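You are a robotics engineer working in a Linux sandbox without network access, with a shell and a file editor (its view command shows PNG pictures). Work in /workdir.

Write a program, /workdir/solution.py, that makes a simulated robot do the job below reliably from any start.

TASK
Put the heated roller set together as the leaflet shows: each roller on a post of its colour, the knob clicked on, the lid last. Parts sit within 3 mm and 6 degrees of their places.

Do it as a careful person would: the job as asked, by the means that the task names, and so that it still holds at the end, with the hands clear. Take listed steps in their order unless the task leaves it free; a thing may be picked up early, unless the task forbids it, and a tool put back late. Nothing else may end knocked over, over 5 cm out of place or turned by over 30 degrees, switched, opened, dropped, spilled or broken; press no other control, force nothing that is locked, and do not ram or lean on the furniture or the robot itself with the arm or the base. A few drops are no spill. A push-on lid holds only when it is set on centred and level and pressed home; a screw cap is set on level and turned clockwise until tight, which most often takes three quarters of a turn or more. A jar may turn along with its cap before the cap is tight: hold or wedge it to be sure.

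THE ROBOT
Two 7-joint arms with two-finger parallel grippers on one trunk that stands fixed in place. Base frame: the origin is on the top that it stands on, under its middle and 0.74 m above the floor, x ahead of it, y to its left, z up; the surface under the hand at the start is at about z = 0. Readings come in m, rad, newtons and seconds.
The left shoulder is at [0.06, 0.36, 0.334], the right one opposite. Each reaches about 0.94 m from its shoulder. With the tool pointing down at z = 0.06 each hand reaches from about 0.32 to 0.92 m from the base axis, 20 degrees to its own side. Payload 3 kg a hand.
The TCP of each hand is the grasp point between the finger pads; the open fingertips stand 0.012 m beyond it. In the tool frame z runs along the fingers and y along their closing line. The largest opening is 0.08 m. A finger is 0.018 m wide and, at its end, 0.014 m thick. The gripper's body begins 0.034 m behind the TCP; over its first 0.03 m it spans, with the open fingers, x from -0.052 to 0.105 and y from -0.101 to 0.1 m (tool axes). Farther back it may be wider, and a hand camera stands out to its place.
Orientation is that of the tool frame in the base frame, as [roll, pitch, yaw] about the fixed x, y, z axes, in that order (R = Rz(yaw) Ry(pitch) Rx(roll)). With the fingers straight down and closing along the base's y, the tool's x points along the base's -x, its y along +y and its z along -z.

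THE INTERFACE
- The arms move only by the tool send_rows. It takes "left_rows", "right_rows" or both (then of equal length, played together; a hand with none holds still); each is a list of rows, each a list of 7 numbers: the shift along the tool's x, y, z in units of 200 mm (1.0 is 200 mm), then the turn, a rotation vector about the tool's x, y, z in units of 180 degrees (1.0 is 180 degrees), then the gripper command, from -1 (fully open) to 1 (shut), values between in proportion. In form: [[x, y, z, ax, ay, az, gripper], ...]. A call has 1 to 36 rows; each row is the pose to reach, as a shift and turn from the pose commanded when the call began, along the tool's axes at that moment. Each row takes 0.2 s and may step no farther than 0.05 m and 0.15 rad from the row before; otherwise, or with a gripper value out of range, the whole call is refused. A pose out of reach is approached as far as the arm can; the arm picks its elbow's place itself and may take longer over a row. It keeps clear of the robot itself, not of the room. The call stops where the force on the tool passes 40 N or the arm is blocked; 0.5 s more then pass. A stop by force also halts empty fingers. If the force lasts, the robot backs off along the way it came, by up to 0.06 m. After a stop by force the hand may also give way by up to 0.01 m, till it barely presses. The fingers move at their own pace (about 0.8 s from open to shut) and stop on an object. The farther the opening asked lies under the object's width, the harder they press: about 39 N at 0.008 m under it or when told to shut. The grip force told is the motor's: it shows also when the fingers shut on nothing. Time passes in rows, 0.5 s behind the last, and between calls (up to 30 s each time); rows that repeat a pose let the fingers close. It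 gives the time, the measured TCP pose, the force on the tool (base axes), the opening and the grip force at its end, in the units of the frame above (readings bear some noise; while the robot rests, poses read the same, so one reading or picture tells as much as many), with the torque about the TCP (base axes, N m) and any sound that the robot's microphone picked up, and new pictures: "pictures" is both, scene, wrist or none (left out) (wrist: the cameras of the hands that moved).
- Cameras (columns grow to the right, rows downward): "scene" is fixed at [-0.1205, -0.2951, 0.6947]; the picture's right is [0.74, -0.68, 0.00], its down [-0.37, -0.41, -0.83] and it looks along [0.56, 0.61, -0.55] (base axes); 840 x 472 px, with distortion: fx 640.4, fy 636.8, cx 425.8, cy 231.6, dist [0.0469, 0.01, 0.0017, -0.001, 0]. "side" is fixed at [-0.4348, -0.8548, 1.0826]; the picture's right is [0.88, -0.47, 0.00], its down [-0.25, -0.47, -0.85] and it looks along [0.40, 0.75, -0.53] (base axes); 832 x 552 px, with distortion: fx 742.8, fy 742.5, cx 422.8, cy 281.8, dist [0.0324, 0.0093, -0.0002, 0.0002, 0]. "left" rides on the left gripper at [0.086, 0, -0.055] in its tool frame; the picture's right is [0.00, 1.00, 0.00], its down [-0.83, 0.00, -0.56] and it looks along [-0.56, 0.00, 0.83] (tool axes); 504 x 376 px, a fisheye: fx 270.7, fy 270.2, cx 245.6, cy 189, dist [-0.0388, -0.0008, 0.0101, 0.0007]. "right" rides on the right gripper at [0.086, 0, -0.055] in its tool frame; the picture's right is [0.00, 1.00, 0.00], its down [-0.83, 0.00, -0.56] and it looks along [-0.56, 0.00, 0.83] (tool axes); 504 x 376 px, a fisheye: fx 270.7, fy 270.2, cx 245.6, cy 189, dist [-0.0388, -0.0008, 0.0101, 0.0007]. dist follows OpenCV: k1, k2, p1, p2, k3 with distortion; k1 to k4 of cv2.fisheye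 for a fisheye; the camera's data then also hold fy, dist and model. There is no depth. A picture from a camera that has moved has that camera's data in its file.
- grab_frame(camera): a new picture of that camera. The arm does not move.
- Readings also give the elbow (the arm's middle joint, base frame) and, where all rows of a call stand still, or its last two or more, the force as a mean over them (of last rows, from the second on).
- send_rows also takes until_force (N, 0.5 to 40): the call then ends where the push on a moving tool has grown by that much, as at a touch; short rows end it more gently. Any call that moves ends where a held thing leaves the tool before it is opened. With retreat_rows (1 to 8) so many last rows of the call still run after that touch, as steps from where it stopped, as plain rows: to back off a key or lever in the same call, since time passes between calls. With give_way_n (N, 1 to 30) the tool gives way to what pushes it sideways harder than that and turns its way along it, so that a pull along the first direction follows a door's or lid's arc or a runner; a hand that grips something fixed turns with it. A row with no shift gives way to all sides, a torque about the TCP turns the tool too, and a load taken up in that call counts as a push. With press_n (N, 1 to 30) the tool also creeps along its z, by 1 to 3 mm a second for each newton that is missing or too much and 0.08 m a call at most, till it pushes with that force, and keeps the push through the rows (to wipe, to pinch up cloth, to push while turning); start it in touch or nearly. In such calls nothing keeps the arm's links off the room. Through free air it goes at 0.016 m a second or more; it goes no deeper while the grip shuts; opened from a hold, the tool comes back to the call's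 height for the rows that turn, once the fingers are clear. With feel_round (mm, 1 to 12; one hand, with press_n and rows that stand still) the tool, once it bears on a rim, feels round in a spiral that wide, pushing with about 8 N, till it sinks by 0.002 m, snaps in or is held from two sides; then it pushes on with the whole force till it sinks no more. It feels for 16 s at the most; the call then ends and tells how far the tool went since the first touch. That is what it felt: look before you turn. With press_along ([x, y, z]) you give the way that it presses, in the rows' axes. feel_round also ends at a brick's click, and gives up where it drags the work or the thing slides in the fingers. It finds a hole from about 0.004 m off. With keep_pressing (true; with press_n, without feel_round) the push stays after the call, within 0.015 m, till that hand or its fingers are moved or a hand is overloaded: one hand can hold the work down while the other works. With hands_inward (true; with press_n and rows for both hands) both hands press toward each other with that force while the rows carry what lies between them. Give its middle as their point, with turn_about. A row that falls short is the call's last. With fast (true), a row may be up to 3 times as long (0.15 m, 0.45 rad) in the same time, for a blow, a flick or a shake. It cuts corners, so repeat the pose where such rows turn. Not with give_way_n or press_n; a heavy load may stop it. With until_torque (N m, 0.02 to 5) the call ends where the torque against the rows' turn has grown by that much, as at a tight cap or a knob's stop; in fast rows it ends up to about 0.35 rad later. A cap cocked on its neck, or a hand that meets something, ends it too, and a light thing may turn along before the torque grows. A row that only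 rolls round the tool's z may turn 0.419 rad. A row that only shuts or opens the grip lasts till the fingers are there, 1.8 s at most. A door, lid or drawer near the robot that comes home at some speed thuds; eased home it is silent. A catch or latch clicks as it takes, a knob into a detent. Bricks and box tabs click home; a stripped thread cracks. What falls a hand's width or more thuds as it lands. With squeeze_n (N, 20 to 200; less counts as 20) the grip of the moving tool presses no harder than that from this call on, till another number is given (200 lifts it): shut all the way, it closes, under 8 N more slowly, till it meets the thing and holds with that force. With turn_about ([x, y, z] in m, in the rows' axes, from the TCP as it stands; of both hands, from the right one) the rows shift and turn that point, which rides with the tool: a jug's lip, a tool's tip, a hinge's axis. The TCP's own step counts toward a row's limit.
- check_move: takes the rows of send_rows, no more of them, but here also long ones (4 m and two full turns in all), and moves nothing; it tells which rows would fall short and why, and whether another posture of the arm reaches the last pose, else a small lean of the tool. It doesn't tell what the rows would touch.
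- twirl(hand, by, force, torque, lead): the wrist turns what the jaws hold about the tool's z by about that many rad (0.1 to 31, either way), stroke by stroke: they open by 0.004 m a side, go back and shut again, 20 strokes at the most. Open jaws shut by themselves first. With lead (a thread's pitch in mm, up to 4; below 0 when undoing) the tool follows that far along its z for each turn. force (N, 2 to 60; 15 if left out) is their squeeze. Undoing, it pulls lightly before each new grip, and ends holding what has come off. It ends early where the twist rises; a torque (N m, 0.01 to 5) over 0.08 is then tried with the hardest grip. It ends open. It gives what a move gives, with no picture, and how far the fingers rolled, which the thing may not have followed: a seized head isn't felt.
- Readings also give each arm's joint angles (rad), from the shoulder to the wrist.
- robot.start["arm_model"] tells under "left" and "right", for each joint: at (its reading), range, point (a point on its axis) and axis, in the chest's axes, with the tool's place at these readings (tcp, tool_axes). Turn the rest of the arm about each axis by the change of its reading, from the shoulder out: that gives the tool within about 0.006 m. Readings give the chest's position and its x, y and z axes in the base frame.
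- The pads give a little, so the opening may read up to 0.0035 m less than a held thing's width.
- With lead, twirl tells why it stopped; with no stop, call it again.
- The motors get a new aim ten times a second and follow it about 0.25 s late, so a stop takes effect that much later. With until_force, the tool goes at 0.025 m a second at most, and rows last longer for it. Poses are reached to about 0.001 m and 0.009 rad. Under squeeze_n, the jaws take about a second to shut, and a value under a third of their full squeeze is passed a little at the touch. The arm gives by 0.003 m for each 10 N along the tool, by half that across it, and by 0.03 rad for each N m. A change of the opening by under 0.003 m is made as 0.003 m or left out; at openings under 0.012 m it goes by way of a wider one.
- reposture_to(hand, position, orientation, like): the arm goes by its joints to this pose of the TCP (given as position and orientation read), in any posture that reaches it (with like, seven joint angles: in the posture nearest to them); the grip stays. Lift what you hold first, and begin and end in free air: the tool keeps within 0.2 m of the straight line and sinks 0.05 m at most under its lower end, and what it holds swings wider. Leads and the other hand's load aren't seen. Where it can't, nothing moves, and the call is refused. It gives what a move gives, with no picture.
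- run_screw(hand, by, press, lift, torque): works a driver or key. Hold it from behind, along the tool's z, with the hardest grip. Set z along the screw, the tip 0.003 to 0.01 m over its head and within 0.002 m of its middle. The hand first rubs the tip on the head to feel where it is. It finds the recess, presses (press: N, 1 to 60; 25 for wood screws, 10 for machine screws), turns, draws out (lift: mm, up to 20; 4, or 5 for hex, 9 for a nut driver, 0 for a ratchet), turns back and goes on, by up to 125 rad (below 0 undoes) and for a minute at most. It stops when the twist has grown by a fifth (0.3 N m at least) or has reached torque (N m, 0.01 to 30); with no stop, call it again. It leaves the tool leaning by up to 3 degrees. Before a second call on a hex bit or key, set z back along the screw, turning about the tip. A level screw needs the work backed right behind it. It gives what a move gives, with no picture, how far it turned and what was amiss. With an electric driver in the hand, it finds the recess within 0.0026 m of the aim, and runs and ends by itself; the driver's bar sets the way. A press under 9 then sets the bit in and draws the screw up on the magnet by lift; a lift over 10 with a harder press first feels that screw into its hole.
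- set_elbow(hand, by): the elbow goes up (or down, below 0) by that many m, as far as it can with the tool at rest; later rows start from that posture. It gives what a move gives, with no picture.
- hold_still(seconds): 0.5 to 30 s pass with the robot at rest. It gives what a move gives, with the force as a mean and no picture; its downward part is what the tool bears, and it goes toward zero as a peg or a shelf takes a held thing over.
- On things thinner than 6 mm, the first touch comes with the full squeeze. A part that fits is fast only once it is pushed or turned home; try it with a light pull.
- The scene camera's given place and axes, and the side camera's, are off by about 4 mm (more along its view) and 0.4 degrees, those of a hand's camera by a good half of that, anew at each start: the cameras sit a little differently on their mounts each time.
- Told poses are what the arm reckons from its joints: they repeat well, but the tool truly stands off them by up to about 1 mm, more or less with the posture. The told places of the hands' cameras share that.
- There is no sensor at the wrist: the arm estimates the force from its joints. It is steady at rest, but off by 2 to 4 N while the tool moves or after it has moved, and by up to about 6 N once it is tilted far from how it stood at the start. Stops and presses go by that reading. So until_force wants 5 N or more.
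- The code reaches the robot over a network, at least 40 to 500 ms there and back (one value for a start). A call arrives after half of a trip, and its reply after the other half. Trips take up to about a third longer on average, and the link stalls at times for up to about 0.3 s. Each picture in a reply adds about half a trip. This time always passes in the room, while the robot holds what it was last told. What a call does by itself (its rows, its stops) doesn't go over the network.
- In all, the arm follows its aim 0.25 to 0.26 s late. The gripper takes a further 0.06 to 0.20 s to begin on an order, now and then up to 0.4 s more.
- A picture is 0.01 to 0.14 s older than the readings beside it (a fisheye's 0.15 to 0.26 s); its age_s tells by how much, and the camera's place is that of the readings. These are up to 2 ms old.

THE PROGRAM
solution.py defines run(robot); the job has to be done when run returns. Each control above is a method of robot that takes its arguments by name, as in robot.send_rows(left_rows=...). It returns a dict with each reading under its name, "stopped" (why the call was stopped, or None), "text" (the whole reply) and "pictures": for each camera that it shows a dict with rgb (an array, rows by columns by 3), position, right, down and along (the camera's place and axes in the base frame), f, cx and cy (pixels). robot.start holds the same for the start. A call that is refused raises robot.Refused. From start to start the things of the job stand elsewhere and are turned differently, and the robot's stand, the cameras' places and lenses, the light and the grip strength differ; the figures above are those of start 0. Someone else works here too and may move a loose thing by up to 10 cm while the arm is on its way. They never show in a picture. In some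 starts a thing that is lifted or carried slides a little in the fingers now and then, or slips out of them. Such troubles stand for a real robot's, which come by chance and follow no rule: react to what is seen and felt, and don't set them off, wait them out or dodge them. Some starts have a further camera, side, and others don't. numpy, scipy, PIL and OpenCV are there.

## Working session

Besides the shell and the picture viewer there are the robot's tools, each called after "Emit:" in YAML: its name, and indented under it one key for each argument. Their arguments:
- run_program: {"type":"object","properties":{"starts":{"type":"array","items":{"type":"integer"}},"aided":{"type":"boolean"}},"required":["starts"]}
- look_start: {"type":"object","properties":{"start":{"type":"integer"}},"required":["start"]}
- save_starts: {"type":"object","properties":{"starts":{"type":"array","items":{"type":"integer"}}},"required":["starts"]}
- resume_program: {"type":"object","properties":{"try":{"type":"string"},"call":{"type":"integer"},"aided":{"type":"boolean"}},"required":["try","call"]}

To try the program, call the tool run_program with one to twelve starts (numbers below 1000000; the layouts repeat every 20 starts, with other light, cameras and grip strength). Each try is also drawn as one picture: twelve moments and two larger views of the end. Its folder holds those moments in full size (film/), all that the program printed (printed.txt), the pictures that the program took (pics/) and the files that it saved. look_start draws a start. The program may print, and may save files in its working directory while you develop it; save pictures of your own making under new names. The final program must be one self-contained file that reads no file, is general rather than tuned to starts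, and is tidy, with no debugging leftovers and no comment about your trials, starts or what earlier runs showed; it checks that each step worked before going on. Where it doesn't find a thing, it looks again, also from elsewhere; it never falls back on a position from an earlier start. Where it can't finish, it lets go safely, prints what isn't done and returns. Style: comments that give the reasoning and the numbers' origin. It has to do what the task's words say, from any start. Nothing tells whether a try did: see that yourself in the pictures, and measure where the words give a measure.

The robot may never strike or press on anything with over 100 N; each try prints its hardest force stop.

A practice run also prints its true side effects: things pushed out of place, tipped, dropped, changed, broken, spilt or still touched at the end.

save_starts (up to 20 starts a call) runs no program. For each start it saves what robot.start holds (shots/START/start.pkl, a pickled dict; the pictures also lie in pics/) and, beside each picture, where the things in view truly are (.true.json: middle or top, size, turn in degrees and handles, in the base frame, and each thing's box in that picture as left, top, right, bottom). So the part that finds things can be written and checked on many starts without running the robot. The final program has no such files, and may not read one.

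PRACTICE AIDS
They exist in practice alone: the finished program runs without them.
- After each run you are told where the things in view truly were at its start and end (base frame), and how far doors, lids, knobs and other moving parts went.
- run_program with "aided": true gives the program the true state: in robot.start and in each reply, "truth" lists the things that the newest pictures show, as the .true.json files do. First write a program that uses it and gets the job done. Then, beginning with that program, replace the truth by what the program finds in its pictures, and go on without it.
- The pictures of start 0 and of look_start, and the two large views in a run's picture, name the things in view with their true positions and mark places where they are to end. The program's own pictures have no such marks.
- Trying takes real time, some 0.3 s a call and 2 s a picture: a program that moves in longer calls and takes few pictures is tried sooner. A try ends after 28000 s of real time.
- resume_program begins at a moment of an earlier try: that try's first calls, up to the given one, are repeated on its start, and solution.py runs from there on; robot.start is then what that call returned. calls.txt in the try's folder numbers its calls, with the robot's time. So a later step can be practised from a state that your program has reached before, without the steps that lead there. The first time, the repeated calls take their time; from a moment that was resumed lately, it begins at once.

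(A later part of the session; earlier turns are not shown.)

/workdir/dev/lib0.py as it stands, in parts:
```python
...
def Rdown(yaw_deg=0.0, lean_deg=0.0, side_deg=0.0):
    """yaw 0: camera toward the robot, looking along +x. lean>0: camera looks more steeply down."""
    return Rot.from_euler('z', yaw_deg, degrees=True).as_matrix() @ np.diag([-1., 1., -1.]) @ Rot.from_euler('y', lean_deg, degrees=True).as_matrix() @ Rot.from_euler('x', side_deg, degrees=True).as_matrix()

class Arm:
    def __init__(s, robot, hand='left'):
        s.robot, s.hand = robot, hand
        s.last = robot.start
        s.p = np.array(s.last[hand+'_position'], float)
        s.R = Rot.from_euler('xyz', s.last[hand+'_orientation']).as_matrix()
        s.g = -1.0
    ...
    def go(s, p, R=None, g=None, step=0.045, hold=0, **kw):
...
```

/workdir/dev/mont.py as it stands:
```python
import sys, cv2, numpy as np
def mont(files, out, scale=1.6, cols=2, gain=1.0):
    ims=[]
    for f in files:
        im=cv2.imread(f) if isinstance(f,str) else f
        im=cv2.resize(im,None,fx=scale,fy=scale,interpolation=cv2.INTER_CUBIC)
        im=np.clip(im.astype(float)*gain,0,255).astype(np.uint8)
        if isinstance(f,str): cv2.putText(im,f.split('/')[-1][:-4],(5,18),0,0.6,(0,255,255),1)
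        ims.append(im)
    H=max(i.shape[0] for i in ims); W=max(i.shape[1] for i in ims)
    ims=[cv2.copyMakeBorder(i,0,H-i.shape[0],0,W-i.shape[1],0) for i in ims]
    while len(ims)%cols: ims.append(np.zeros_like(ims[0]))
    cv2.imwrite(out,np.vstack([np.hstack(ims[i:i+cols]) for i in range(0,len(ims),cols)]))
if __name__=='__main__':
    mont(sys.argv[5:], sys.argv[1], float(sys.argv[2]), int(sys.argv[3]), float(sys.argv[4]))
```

View /workdir/tmp/a.png

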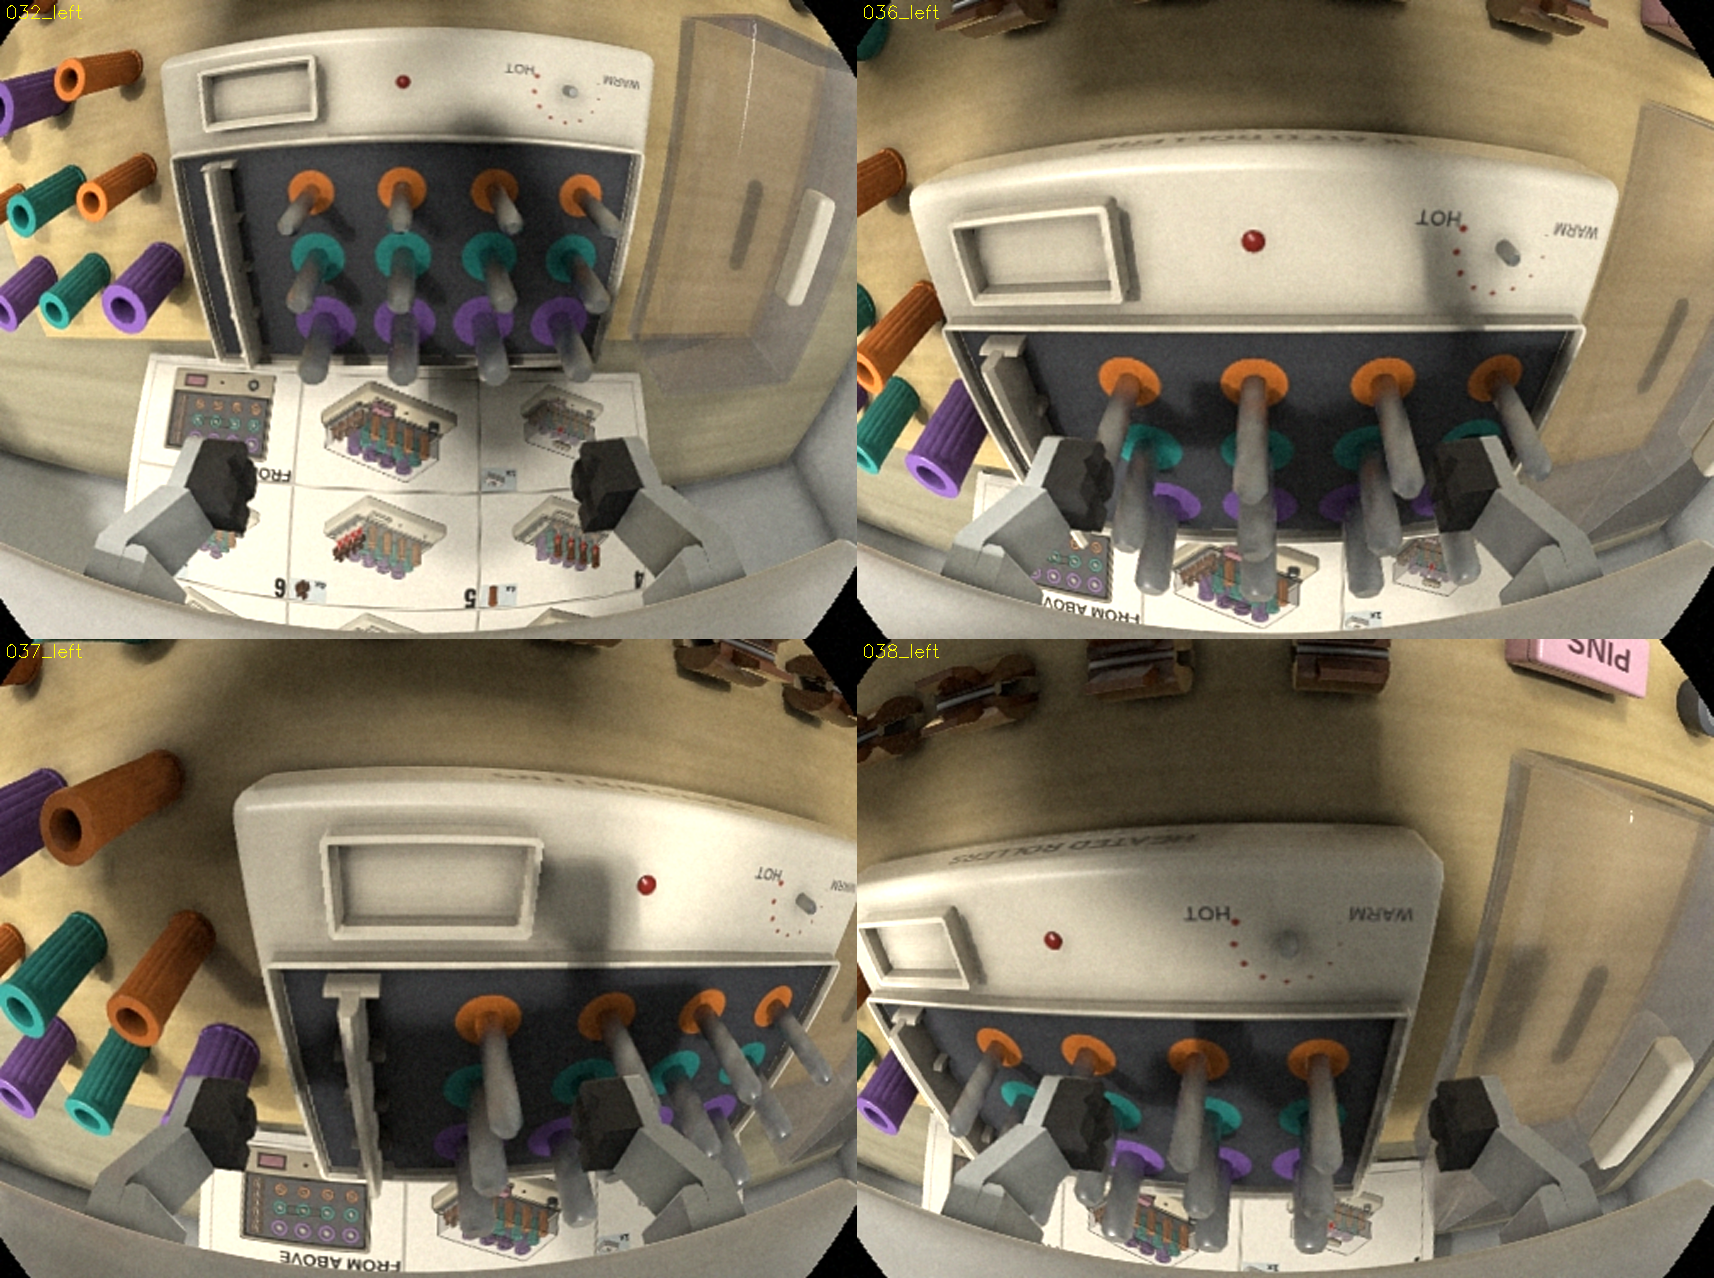

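View /workdir/tmp/b.png

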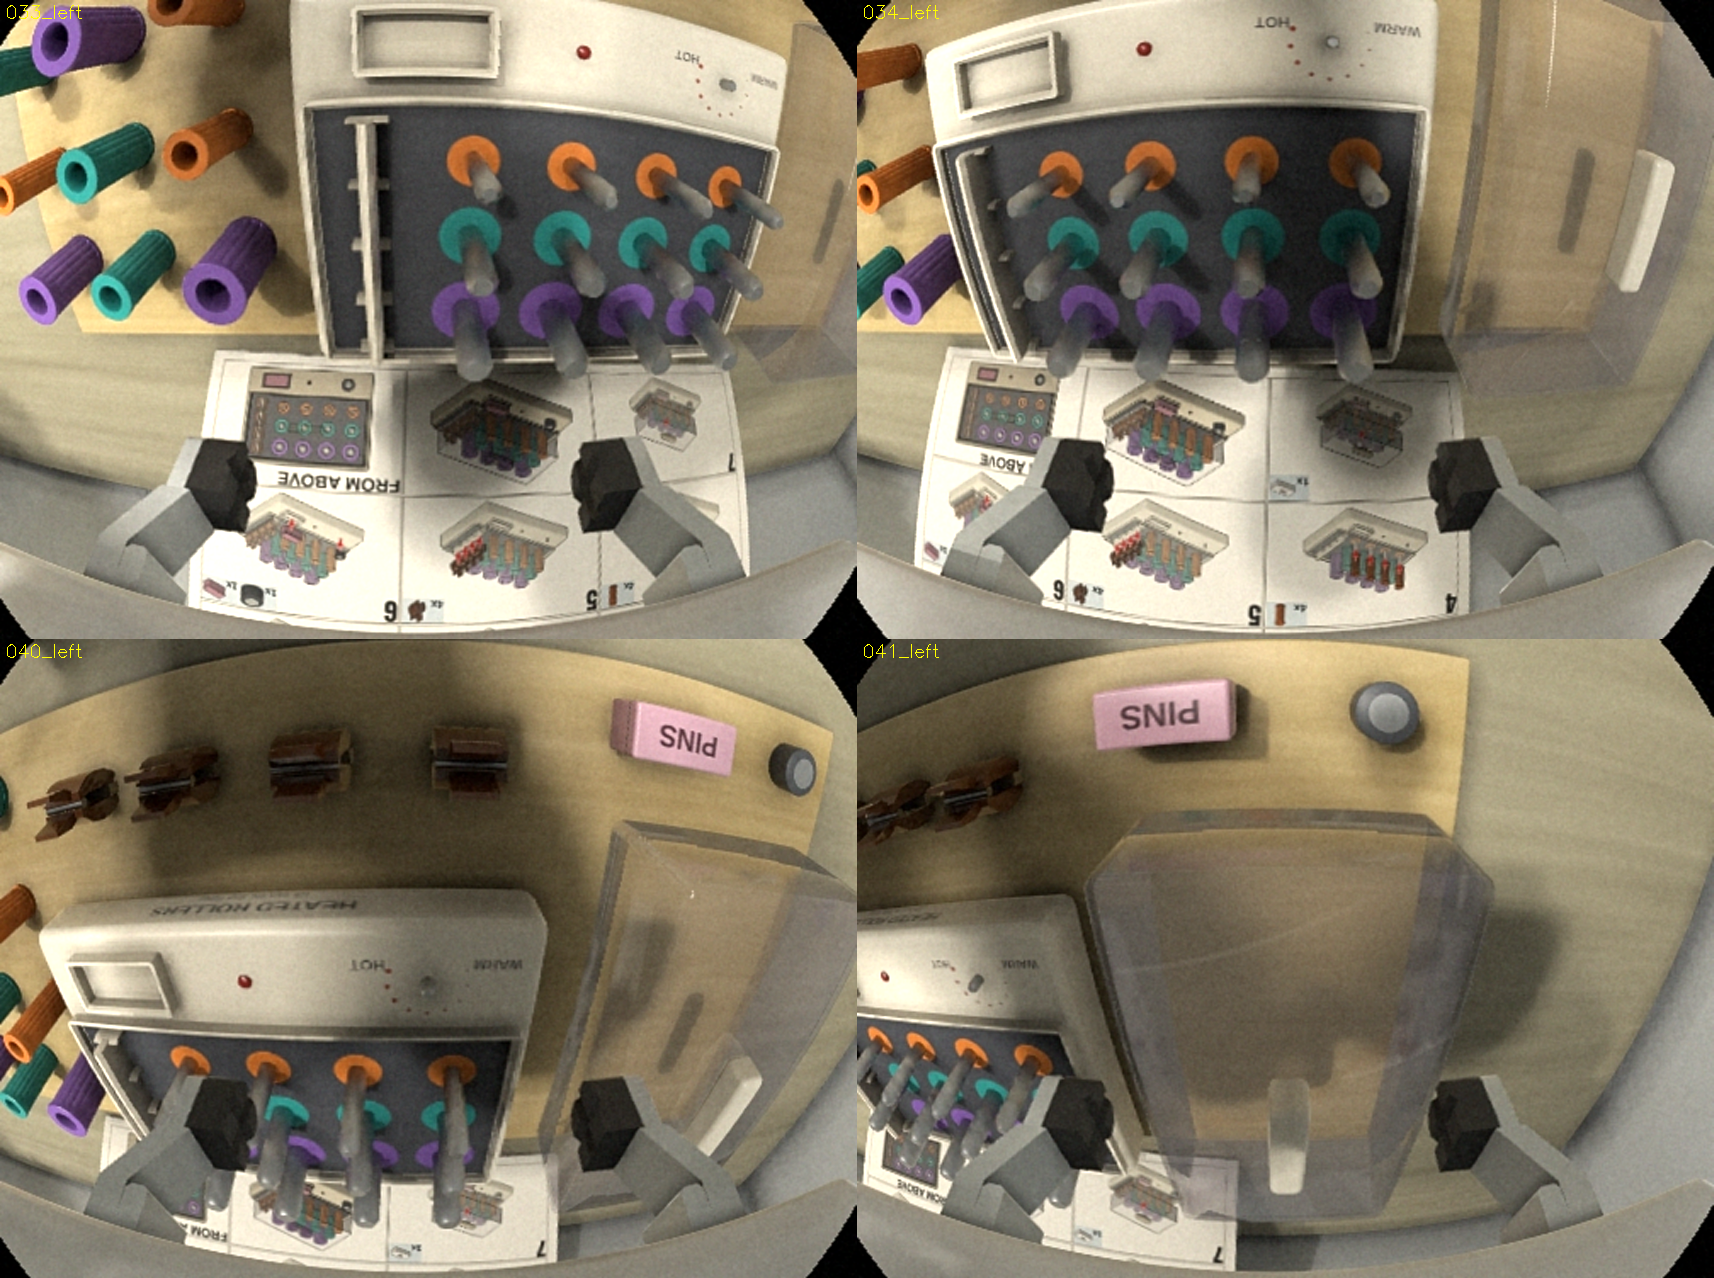

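```bash
cd /workdir; cat > dev/cam.py <<'EOF'
import numpy as np, cv2, json, pickle
class Cam:
    def __init__(s, d):
        s.d=d
        s.rgb=d.get('rgb')
        s.p=np.array(d['position'],float)
        M=np.array([d['right'],d['down'],d['along']],float).T
        u,_,vt=np.linalg.svd(M); s.R=u@vt
        s.f=np.array([d['f'],d.get('fy',d['f'])]); s.c=np.array([d['cx'],d['cy']],float)
        s.k=np.array(d['dist'],float); s.fish=d['model']=='fisheye'
    def proj(s,P):
        q=(np.asarray(P,float)-s.p)@s.R
        if s.fish:
            r=np.hypot(q[...,0],q[...,1]); t=np.arctan2(r,q[...,2]); t2=t*t
            td=t*(1+t2*(s.k[0]+t2*(s.k[1]+t2*(s.k[2]+t2*s.k[3]))))
            return q[...,:2]*(td/np.maximum(r,1e-12))[...,None]*s.f+s.c
        x=q[...,0]/q[...,2]; y=q[...,1]/q[...,2]; r2=x*x+y*y; k=s.k
        g=1+r2*(k[0]+r2*(k[1]+r2*k[4]))
        return np.stack([x*g+2*k[2]*x*y+k[3]*(r2+2*x*x), y*g+k[2]*(r2+2*y*y)+2*k[3]*x*y],-1)*s.f+s.c
    def ray(s,uv):
        m=(np.asarray(uv,float)-s.c)/s.f
        if s.fish:
            td=np.maximum(np.linalg.norm(m,axis=-1),1e-12); t=td.copy()
            for _ in range(12):
                t2=t*t; t=td/(1+t2*(s.k[0]+t2*(s.k[1]+t2*(s.k[2]+t2*s.k[3]))))
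            q=np.concatenate([m*(np.sin(t)/td)[...,None],np.cos(t)[...,None]],-1)
        else:
            u=cv2.undistortPoints(m.reshape(-1,1,2),np.eye(3),s.k).reshape(m.shape)
            q=np.concatenate([u,np.ones(m.shape[:-1]+(1,))],-1); q/=np.linalg.norm(q,axis=-1,keepdims=True)
        return q@s.R.T
    def onz(s,uv,z):
        r=s.ray(uv); return s.p+r*((z-s.p[2])/r[...,2])[...,None]
def load(path):
    d=json.load(open(path[:-4]+'.json')); d['rgb']=cv2.imread(path)[...,::-1].copy(); return Cam(d)
def tri(obs):
    A=np.zeros((3,3)); b=np.zeros(3)
    for c,uv in obs:
        r=c.ray(uv); M=np.eye(3)-np.outer(r,r); A+=M; b+=M@c.p
    P=np.linalg.solve(A,b)
    return P,[np.round(c.proj(P)-uv,1).tolist() for c,uv in obs]
def topview(c,z,x0,x1,y0,y1,res=0.00025,grid=0.01,gain=1.3):
    """picture: up=+x, left=+y"""
    xs=np.arange(x1,x0,-res); ys=np.arange(y1,y0,-res)
    X,Y=np.meshgrid(xs,ys,indexing='ij'); uv=c.proj(np.stack([X,Y,np.full_like(X,z)],-1)).astype(np.float32)
    im=cv2.remap(c.rgb[...,::-1].copy(),uv[...,0],uv[...,1],cv2.INTER_CUBIC)
    im=np.clip(im*float(gain),0,255).astype(np.uint8)
    if grid:
        for x in np.arange(np.ceil(x0/grid-1e-6)*grid,x1,grid):
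            r=int(round((x1-x)/res)); cv2.putText(im,'%d'%round(x*1000),(0,r+4),0,0.4,(0,255,255),1)
            for y in np.arange(np.ceil(y0/grid-1e-6)*grid,y1,grid):
                cv2.circle(im,(int(round((y1-y)/res)),r),1,(0,255,255),-1)
        for y in np.arange(np.ceil(y0/grid-1e-6)*grid,y1,grid):
            cv2.putText(im,'%d'%round(y*1000),(int((y1-y)/res)-12,10),0,0.4,(0,255,255),1)
    return im
EOF
cat > tmp/t1.py <<'EOF'
import sys; sys.path.insert(0,'/workdir/dev')
from cam import *
D='/workdir/runs/003_start6/pics/%03d_left.png'
C={n:load(D%n) for n in (1,32,33,34,36,37,38,40,41)}
off={32:(0,0),36:(857,0),37:(0,639),38:(857,639),33:(0,0),34:(857,0),40:(0,639),41:(857,639)}
def T(name,*o):
    obs=[(C[n],(np.array([u,v])-off[n]+0.5)/1.7-0.5) for n,u,v in o]
    P,r=tri(obs); print(name,np.round(P*1000,1),r)
T('lamp',(32,403,82),(36,1253,241),(37,647,885),(38,1053,941),(33,584,52),(34,1144,49),(40,245,982))
T('or1',(32,311,191),(36,1130,382),(37,488,1019),(33,474,160),(34,1061,174))
T('or4',(32,580,194),(36,1496,378),(38,1319,1060),(33,725,188),(34,1356,162))
T('te1',(32,317,256),(33,470,236),(34,1075,242))
T('te4',(32,571,257),(33,710,247),(34,1350,238))
T('pu1',(32,327,321),(33,466,309),(34,1088,312))
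T('pu4',(32,558,320),(33,690,312),(34,1343,311))
T('rim fl',(32,173,155),(36,944,327),(37,268,965),(33,303,108),(34,936,148))
T('rim fr',(32,644,154),(36,1586,327),(38,1410,1015),(33,778,148),(34,1428,110))
T('pocket a',(32,199,63),(36,950,222),(37,321,838),(33,351,7),(34,952,55))
T('pocket b',(32,316,56),(36,1116,203),(37,543,838),(33,501,10),(34,1058,33))
T('pocket c',(32,319,122),(36,1126,301),(37,532,938),(33,498,78),(34,1058,97))
T('pocket d',(32,203,130),(36,973,304),(37,331,938),(33,355,76),(34,958,116))
T('stub top',(32,573,91),(36,1513,259),(37,810,907),(33,731,86),(34,1332,42))
T('or1 tip',(32,285,228),(33,488,194),(34,1014,210))
EOF
python3 tmp/t1.py
```

```text
lamp [327.6 493.3  51.8] [[0.0, -0.4], [-0.3, 0.1], [-0.6, 0.8], [-0.0, -0.4], [0.7, 0.5], [-0.0, -0.2], [-0.1, -0.3]]
or1 [383.4 445.3  50.9] [[0.0, 0.2], [-0.5, -1.0], [-0.0, 0.5], [0.4, 0.4], [-0.0, -0.3]]
or4 [383.3 586.6  50.8] [[0.6, 0.7], [-0.9, -0.3], [-0.2, -0.3], [0.6, -0.5], [-0.3, 0.3]]
te1 [422.2 444.9  48.6] [[0.5, 0.1], [-0.2, -0.2], [-0.3, 0.1]]
te4 [421.2 586.7  49.8] [[-0.1, 0.3], [-0.0, 0.5], [0.1, -1.0]]
pu1 [463.9 445.5  51. ] [[-0.8, -0.0], [0.4, 0.5], [0.5, -0.4]]
pu4 [464.7 586.3  49.6] [[0.2, 0.6], [-0.1, -0.4], [-0.1, -0.2]]
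rim fl [355.6 370.3  56.2] [[-0.3, 1.3], [0.8, -0.3], [-0.5, 0.1], [0.4, -0.8], [-0.3, -0.6]]
rim fr [354.2 616.5  57.8] [[-0.4, -0.8], [-0.9, -0.1], [0.1, -0.6], [1.0, 1.5], [-0.1, -0.5]]
pocket a [310.5 394.   59.8] [[-0.4, 3.5], [-1.3, -1.9], [0.1, -2.5], [1.9, -2.2], [-0.2, 1.1]]
pocket b [312.8 454.1  55.8] [[1.1, 0.0], [-1.4, 0.1], [-1.0, 0.3], [0.2, 0.4], [0.0, -0.7]]
pocket c [344.1 453.6  58.7] [[-0.3, -1.6], [-0.5, 0.6], [-1.5, 0.8], [0.9, 0.8], [0.8, -0.1]]
pocket d [342.7 393.9  60.6] [[0.4, -0.1], [-0.5, -0.1], [-0.3, 0.0], [0.1, -0.5], [0.0, 0.7]]
stub top [327.4 573.5  57.9] [[-0.4, 0.2], [-0.9, -1.3], [-0.2, 0.7], [0.8, 0.2], [0.4, -0.2]]
or1 tip [384.  444.5  98.7] [[0.5, -0.1], [-0.3, 0.2], [-0.4, -0.1]]
```

```bash
cd /workdir; cat > dev/kin.py <<'EOF'
import numpy as np, pickle
from scipy.spatial.transform import Rotation as Rot
def rod(a,t):
    K=np.array([[0,-a[2],a[1]],[a[2],0,-a[0]],[-a[1],a[0],0]]); return np.eye(3)+np.sin(t)*K+(1-np.cos(t))*K@K
class Kin:
    def __init__(s,start,hand):
        m=start['arm_model'][hand]; c=np.array(start['chest position']); A=np.array(start['chest axes']).T
        s.q0=np.array(m['at']); s.lo,s.hi=np.array(m['range']).T
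        s.pts=np.array(m['point'])@A.T+c; s.ax=np.array(m['axis'])@A.T; s.ax/=np.linalg.norm(s.ax,axis=1)[:,None]
        s.tcp=A@np.array(m['tcp'])+c; s.R0=Rot.from_matrix(A@np.array(m['tool_axes']).T).as_matrix()
    def fk(s,q):
        R=np.eye(3); t=np.zeros(3); P=[];X=[]
        for i in range(7):
            P.append(R@s.pts[i]+t); X.append(R@s.ax[i])
            Ri=rod(s.ax[i],q[i]-s.q0[i]); t=t+R@(s.pts[i]-Ri@s.pts[i]); R=R@Ri
        return R@s.tcp+t,R@s.R0,np.array(P),np.array(X)
    def ik(s,p,R,q,margin=0.03,it=80):
        q=np.array(q,float); lo,hi=s.lo+margin,s.hi-margin
        for _ in range(it):
            pc,Rc,P,X=s.fk(q)
            e=np.r_[p-pc,0.3*Rot.from_matrix(R@Rc.T).as_rotvec()]
            if np.linalg.norm(e)<2e-4: return q
            J=np.vstack([np.cross(X,pc-P).T,0.3*X.T]); free=np.ones(7,bool)
            for _ in range(3):
                Jf=J*free; dq=Jf.T@np.linalg.solve(Jf@Jf.T+1e-4*np.eye(6),e)
                bad=((q>=hi)&(dq>0))|((q<=lo)&(dq<0))
                if not bad.any(): break
                free&=~bad
            dq*=min(1,0.3/max(np.abs(dq).max(),1e-9)); q=np.clip(q+dq,lo,hi)
        return None
EOF
cat > tmp/t2.py <<'EOF'
import sys; sys.path.insert(0,'/workdir/dev')
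from kin import *
from lib0 import Rdown
st=pickle.load(open('/workdir/shots/6/start.pkl','rb'))
k=Kin(st,'left')
q0=np.array([-0.344, -0.155, -0.108, 2.944, -0.047, 0.353, -0.405])
print(k.fk(q0)[:3])
np.set_printoptions(precision=2,suppress=True,linewidth=150)
for pt in [(0.225,0.32,0.064),(0.225,0.251,0.064),(0.225,0.182,0.064),(0.297,0.32,0.064),(0.297,0.251,0.064),(0.24,0.41,0.05),(0.24,0.47,0.05),(0.24,0.53,0.05),(0.24,0.59,0.05),(0.327,0.573,0.06),(0.327,0.424,0.06),(0.375,0.39,0.09)]:
    az=np.arctan2(pt[1]-0.36,pt[0]-0.06)
    for lean in (0,10,20,30):
        R=Rot.from_euler('z',az).as_matrix()@Rot.from_euler('y',lean,degrees=True).as_matrix()@Rdown()
        q=q0.copy(); q[0]=-az; q[2]=0;q[4]=0;q[6]=0
        q=k.ik(np.array(pt),R,q)
        print(pt,lean,q)
        if q is not None and abs(q[2])<0.05 and abs(q[4])<0.05: break
EOF
python3 tmp/t2.py
```

```text
(array([0.35932614, 0.49996486, 0.11958632]), array([[-9.99999118e-01, -1.11800597e-03, -7.17482462e-04],
       [-1.11739908e-03,  9.99999018e-01, -8.45714510e-04],
       [ 7.18427272e-04, -8.44912049e-04, -9.99999385e-01]]), array([[0.060044  , 0.359776  , 0.3338    ],
       [0.060044  , 0.359776  , 0.3338    ],
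       [0.01417542, 0.3433254 , 0.64603115],
       [0.08746538, 0.37907971, 0.65867046],
       [0.27866408, 0.46531599, 0.32665105],
       [0.27866408, 0.46531599, 0.32665105],
       [0.35940792, 0.50002944, 0.21958631]]))
(0.225, 0.32, 0.064) 0 [-0.42  0.12  0.98  2.97  2.4  -0.14 -2.08]
(0.225, 0.32, 0.064) 10 None
(0.225, 0.32, 0.064) 20 None
(0.225, 0.32, 0.064) 30 None
(0.225, 0.251, 0.064) 0 [ 2.74 -0.25 -1.81  3.    1.91 -0.25 -1.58]
(0.225, 0.251, 0.064) 10 None
(0.225, 0.251, 0.064) 20 None
(0.225, 0.251, 0.064) 30 [ 0.58 -0.02 -0.    2.98 -0.    0.7  -0.  ]
(0.225, 0.182, 0.064) 0 None
(0.225, 0.182, 0.064) 10 None
(0.225, 0.182, 0.064) 20 [ 0.82 -0.01 -0.    2.97 -0.    0.53  0.  ]
(0.297, 0.32, 0.064) 0 None
(0.297, 0.32, 0.064) 10 None
(0.297, 0.32, 0.064) 20 [ 0.17 -0.02 -0.    2.97 -0.    0.53 -0.  ]
(0.297, 0.251, 0.064) 0 [ 2.17  0.24 -1.36  3.01  1.24  0.25 -0.85]
(0.297, 0.251, 0.064) 10 None
(0.297, 0.251, 0.064) 20 [ 0.43  0.02 -0.    2.91 -0.    0.55 -0.  ]
(0.24, 0.41, 0.05) 0 [-0.28  0.12 -0.41  3.01 -2.02 -0.05  1.6 ]
(0.24, 0.41, 0.05) 10 None
(0.24, 0.41, 0.05) 20 [ 1.65  0.84 -1.36  3.01  1.3   1.03 -0.82]
(0.24, 0.41, 0.05) 30 [-0.27  0.03 -0.    3.01 -0.    0.63 -0.  ]
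(0.24, 0.47, 0.05) 0 [-0.01  0.19 -0.91  3.   -1.71 -0.15  1.35]
(0.24, 0.47, 0.05) 10 None
(0.24, 0.47, 0.05) 20 None
(0.24, 0.47, 0.05) 30 [-0.55  0.07 -0.    2.93 -0.    0.66 -0.  ]
(0.24, 0.53, 0.05) 0 [-1.8   0.14  0.67  3.01 -1.33  0.09  0.94]
(0.24, 0.53, 0.05) 10 [ 0.71  0.19 -1.22  3.01  0.75  0.32 -0.5 ]
(0.24, 0.53, 0.05) 20 [-0.76  0.06 -0.    2.94 -0.    0.48 -0.  ]
(0.24, 0.59, 0.05) 0 [-0.71  0.11 -0.09  3.01  0.37  0.03 -0.26]
(0.24, 0.59, 0.05) 10 [-0.91  0.1  -0.    2.92 -0.    0.3  -0.  ]
(0.327, 0.573, 0.06) 0 [-0.67  0.13 -0.    2.88 -0.    0.13 -0.  ]
(0.327, 0.424, 0.06) 0 [ 1.03  0.12 -0.98  3.01  0.95  0.12 -0.66]
(0.327, 0.424, 0.06) 10 [-0.24  0.02 -0.    2.98 -0.    0.31 -0.  ]
(0.375, 0.39, 0.09) 0 [-0.1  -0.06 -0.    2.98 -0.    0.22 -0.  ]
```

```bash
cd /workdir; cat > tmp/t3.py <<'EOF'
import sys; sys.path.insert(0,'/workdir/dev')
from cam import *
S={i:load(f'/workdir/shots/{i}/pics/000_scene.png') for i in (0,1,2,4,6,9)}
def T(name,*o):
    P,r=tri([(S[n],np.array([u,v],float)) for n,u,v in o]); print(name,np.round(P*1000,1),r)
T('top right',(0,562,128),(2,519,578-472),(4,738,175),(6,583,578-472))
T('top left',(0,397,66),(1,1434-840,37),(2,328,523-472),(4,577,73),(9,996-840,204))
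T('bot right',(0,491,291),(1,1454-840,291),(2,466,741-472),(4,633,321),(6,499,724-472))
T('board nr',(0,377,454),(1,1289-840,435),(2,382,904-472),(4,465,449),(6,397,886-472))
T('board fr',(0,536,337),(2,499,771-472),(4,668,378),(6,544,772-472))
T('corner',(0,326,129),(1,1381-840,88),(2,243,571-472),(4,506,133))
EOF
python3 tmp/t3.py
cd dev; cat lib0.py - > ../solution.py <<'EOF'

def run(robot):
    a = Arm(robot)
    def look(p, R):
        r = a.go(p, R, hold=2, pictures='wrist')
    look([0.40,0.50,0.30], Rdown())
    look([0.47,0.44,0.20], Rdown())
    look([0.47,0.52,0.19], Rdown())
    look([0.49,0.44,0.26], Rdown())
    look([0.40,0.50,0.25], Rdown())
    look([0.36,0.39,0.20], Rdown(0,25))
    look([0.28,0.47,0.10], Rdown(0,33))
    look([0.28,0.58,0.10], Rdown(0,33))
    look([0.28,0.58,0.16], Rdown(-45,15))
    look([0.24,0.58,0.10], Rdown(-90,0))
    look([0.22,0.60,0.07], Rdown(-90,-10))
    look([0.24,0.60,0.20], Rdown(-90,0))
    look([0.24,0.75,0.20], Rdown(-90,0))
    look([0.36,0.75,0.20], Rdown(-90,0))
    look([0.36,0.55,0.20], Rdown(-90,0))
    look([0.39,0.40,0.14], Rdown(-90,0))
    look([0.39,0.40,0.20], Rdown(0,0))
    look([0.39,0.40,0.20], Rdown(90,0))
    look([0.41,0.41,0.13], Rdown(90,0))
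    look([0.39,0.42,0.25], Rdown(90,0))
    look([0.36,0.66,0.19], Rdown(90,0))
EOF
```

```text
top right [636.  221.8 288. ] [[0.7, 2.6], [-10.2, 6.4], [5.2, -12.3], [8.1, 3.6]]
top left [722.2 726.8 247.2] [[-5.4, -3.0], [14.2, 12.8], [-12.0, -9.9], [-1.8, 3.0], [3.6, -1.8]]
bot right [465.9 202.7 102.3] [[-2.4, -11.2], [2.5, 31.9], [-10.1, -8.4], [-8.2, -10.5], [9.1, 1.5]]
board nr [195.3 146.3   6.9] [[-3.0, -8.4], [-0.5, 10.2], [-2.4, 1.4], [-0.2, 0.7], [2.7, -3.3]]
board fr [500.  135.4  19.1] [[-2.8, -3.9], [0.2, 2.7], [-1.0, 2.0], [3.3, -0.8]]
corner [ 799.7 1113.5  -46.1] [[0.7, -3.4], [-0.4, 0.4], [-0.5, 0.9], [-0.3, 2.2]]
```

```bash
cd /workdir; ls dev tmp runs; tail -28 solution.py
```

```text
dev:
cam.py
kin.py
lib0.py
mont.py

runs:
002_start9
003_start6

tmp:
a.png
b.png
m0.png
m12.png
m16.png
m4.png
m8.png
t1.py
t2.py
t3.py
z0.png
        rv = Rot.from_matrix(s.R.T @ R).as_rotvec()
        return s.robot.check_move(**{s.hand+'_rows': [[float(x) for x in list(d/0.2)+list(rv/np.pi)+[s.g]]]})

def run(robot):
    a = Arm(robot)
    def look(p, R):
        r = a.go(p, R, hold=2, pictures='wrist')
    look([0.40,0.50,0.30], Rdown())
    look([0.47,0.44,0.20], Rdown())
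    look([0.47,0.52,0.19], Rdown())
    look([0.49,0.44,0.26], Rdown())
    look([0.40,0.50,0.25], Rdown())
    look([0.36,0.39,0.20], Rdown(0,25))
    look([0.28,0.47,0.10], Rdown(0,33))
    look([0.28,0.58,0.10], Rdown(0,33))
    look([0.28,0.58,0.16], Rdown(-45,15))
    look([0.24,0.58,0.10], Rdown(-90,0))
    look([0.22,0.60,0.07], Rdown(-90,-10))
    look([0.24,0.60,0.20], Rdown(-90,0))
    look([0.24,0.75,0.20], Rdown(-90,0))
    look([0.36,0.75,0.20], Rdown(-90,0))
    look([0.36,0.55,0.20], Rdown(-90,0))
    look([0.39,0.40,0.14], Rdown(-90,0))
    look([0.39,0.40,0.20], Rdown(0,0))
    look([0.39,0.40,0.20], Rdown(90,0))
    look([0.41,0.41,0.13], Rdown(90,0))
    look([0.39,0.42,0.25], Rdown(90,0))
    look([0.36,0.66,0.19], Rdown(90,0))
```

Emit:
run_program:
  starts: [6]

```text
start 6: the program ran to its end; ended at 45 s after 21 calls; force stops 0; side effects: none; picture: runs/004_start6/film.png
truly, at the start (base frame, m): large heated roller middle [0.225, 0.182, 0.043], turned -90.0 degrees; large heated roller middle [0.297, 0.251, 0.043], turned -90.0 degrees; large heated roller middle [0.441, 0.32, 0.043], turned -90.0 degrees; large heated roller middle [0.441, 0.182, 0.043], turned -90.0 degrees; medium heated roller middle [0.225, 0.32, 0.043], turned -90.0 degrees; medium heated roller middle [0.297, 0.182, 0.043], turned -90.0 degrees; medium heated roller middle [0.369, 0.251, 0.043], turned -90.0 degrees; medium heated roller middle [0.441, 0.251, 0.043], turned -90.0 degrees; small heated roller middle [0.225, 0.251, 0.043], turned -90.0 degrees; small heated roller middle [0.297, 0.32, 0.043], turned -90.0 degrees; small heated roller middle [0.369, 0.32, 0.043], turned -90.0 degrees; small heated roller middle [0.369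, 0.182, 0.043], turned -90.0 degrees; claw clip middle [0.24, 0.59, 0.035], turned -90.0 degrees; claw clip middle [0.24, 0.53, 0.035], turned -90.0 degrees; claw clip middle [0.24, 0.47, 0.035], turned -90.0 degrees; claw clip middle [0.24, 0.41, 0.035], turned -90.0 degrees
truly, at the end (base frame, m): large heated roller middle [0.225, 0.182, 0.043], turned -90.0 degrees; large heated roller middle [0.297, 0.251, 0.043], turned -90.0 degrees; large heated roller middle [0.441, 0.32, 0.043], turned -90.0 degrees; large heated roller middle [0.441, 0.182, 0.043], turned -90.0 degrees; medium heated roller middle [0.225, 0.32, 0.043], turned -90.0 degrees; medium heated roller middle [0.297, 0.182, 0.043], turned -90.0 degrees; medium heated roller middle [0.369, 0.251, 0.043], turned -90.0 degrees; medium heated roller middle [0.441, 0.251, 0.043], turned -90.0 degrees; small heated roller middle [0.225, 0.251, 0.043], turned -90.0 degrees; small heated roller middle [0.297, 0.32, 0.043], turned -90.0 degrees; small heated roller middle [0.369, 0.32, 0.043], turned -90.0 degrees; small heated roller middle [0.369, 0.182, 0.043], turned -90.0 degrees; claw clip middle [0.24, 0.59, 0.035], turned -90.0 degrees; claw clip middle [0.24, 0.53, 0.035], turned -90.0 degrees; claw clip middle [0.24, 0.47, 0.035], turned -90.0 degrees; claw clip middle [0.24, 0.41, 0.035], turned -90.0 degrees
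None
go [0.4  0.5  0.25] err [-0.5 -0.1 -0.3] [-0.09  0.   -0.03] F [-0.3, -1.7, 1.4] w 0.08 q [-0.321, -0.44, -0.073, 2.751, -0.04, 0.831, -0.36] None
go [0.36 0.39 0.2 ] err [-0.5  0.1 -0.1] [-0.08 -0.13  0.13] F [-1.2, -0.7, 1.2] w 0.08 q [-0.202, -0.276, 0.124, 2.7, -0.003, 1.148, -0.087] None
go [0.28 0.47 0.1 ] err [-0.5 -0.7 -0.2] [0.03 0.   0.19] F [-2.1, -1.7, 0.9] w 0.08 q [-0.354, -0.045, 0.0, 2.838, -0.239, 0.911, -0.15] None
go [0.28 0.58 0.1 ] err [-0.4  0.6 -0.2] [0.03 0.   0.19] F [-1.9, -1.4, 1.7] w 0.08 q [-0.492, 0.072, -0.147, 2.683, -0.41, 0.909, -0.298] None
go [0.28 0.58 0.16] err [-0.1 -0.3  0.1] [-0.1  -0.05 -0.06] F [0.2, -0.2, 0.6] w 0.08 q [-0.527, -0.363, -0.22, 2.957, -0.588, 0.641, -1.025] None
go [0.24 0.58 0.1 ] err [ 0.   0.  -0.2] [0.17 0.09 0.01] F [-0.1, -0.7, 0.8] w 0.08 q [-0.065, -0.279, -1.079, 3.03, -0.812, 0.347, -1.916] None
go [0.22 0.6  0.07] err [-0.3  0.1  0. ] [ 0.09 -0.09  0.03] F [-0.4, -0.7, 1.1] w 0.08 q [0.489, -0.18, -1.653, 2.957, -0.321, 0.347, -2.409] None
go [0.24 0.6  0.2 ] err [-0.9  0.2  0.2] [ 0.23 -0.09  0.01] F [-1.6, -0.5, 0.9] w 0.08 q [-0.26, -0.749, -0.824, 2.962, -0.709, 0.876, -2.002] None
go [0.24 0.75 0.2 ] err [-0.5  0.4  0.8] [ 0.23 -0.09 -0.1 ] F [0.3, -0.7, 0.6] w 0.08 q [0.052, -0.372, -1.234, 2.587, -0.525, 0.75, -2.332] None
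go [0.36 0.75 0.2 ] err [-0.2  0.   0. ] [ 0.11 -0.09  0.01] F [-0.4, -0.6, 1.8] w 0.08 q [0.822, -0.201, -1.745, 2.4, -0.298, 0.726, -2.271] None
go [0.36 0.55 0.2 ] err [-0.7  0.   0. ] [ 0.   -0.09  0.01] F [-0.3, 0.0, 1.0] w 0.08 q [0.204, -0.513, -0.86, 2.813, -0.567, 0.763, -1.726] None
go [0.39 0.4  0.14] err [-0.3 -0.2  0. ] [ 0.   -0.09  0.01] F [-0.6, 0.2, 1.4] w 0.08 q [0.468, -0.284, -0.698, 2.927, -0.412, 0.468, -1.408] None
go [0.39 0.4  0.2 ] err [-0.2  0.   0.1] [ 0.03 -0.06  0.09] F [-1.3, 0.1, 0.9] w 0.08 q [0.166, -0.463, -0.335, 2.904, -0.232, 0.689, 0.045] None
go [0.39 0.4  0.2 ] err [-0.6  0.3 -0.5] [ 0.17  0.09 -0.01] F [0.2, -1.6, 1.9] w 0.08 q [-0.094, -0.44, -0.03, 2.908, -0.026, 0.677, 1.47] None
go [0.41 0.41 0.13] err [ 0.1  0.3 -0.1] [ 0.17  0.09 -0.01] F [-0.2, 0.9, 1.2] w 0.08 q [-0.105, -0.134, -0.04, 2.873, -0.023, 0.403, 1.447] None
go [0.39 0.42 0.25] err [-0.3 -0.2  0. ] [ 0.17  0.09 -0.01] F [-0.2, -1.0, 1.0] w 0.08 q [-0.136, -0.557, -0.045, 2.84, -0.037, 0.86, 1.419] None
go [0.36 0.66 0.19] err [-0.5  0.   0. ] [ 0.17  0.09 -0.01] F [-1.4, -0.4, 0.7] w 0.08 q [-0.37, -0.138, -0.428, 2.634, -0.103, 0.635, 0.86] None
```

```bash
cd /workdir/runs/004_start6/pics; ls *left.png | tr '\n' ' '; F=($(ls *left.png)); python3 - <<'EOF'
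import cv2,glob,sys
sys.path.insert(0,'/workdir/dev')
from mont import mont
F=sorted(glob.glob('*left.png'))
mont([cv2.rotate(cv2.imread(F[i]),cv2.ROTATE_180)[20:300,60:450] for i in (2,3)],'/workdir/tmp/a.png',2.2,2,1.0)
mont([F[i] for i in (7,8,10,11)],'/workdir/tmp/b.png',1.7,2,1.5)
mont([F[i] for i in (13,14,16,19)],'/workdir/tmp/c.png',1.7,2,1.3)
EOF
```

```text
000_left.png 001_left.png 002_left.png 003_left.png 005_left.png 006_left.png 007_left.png 009_left.png 010_left.png 011_left.png 013_left.png 014_left.png 015_left.png 017_left.png 018_left.png 019_left.png 021_left.png 022_left.png 024_left.png 025_left.png 027_left.png 028_left.png 
```

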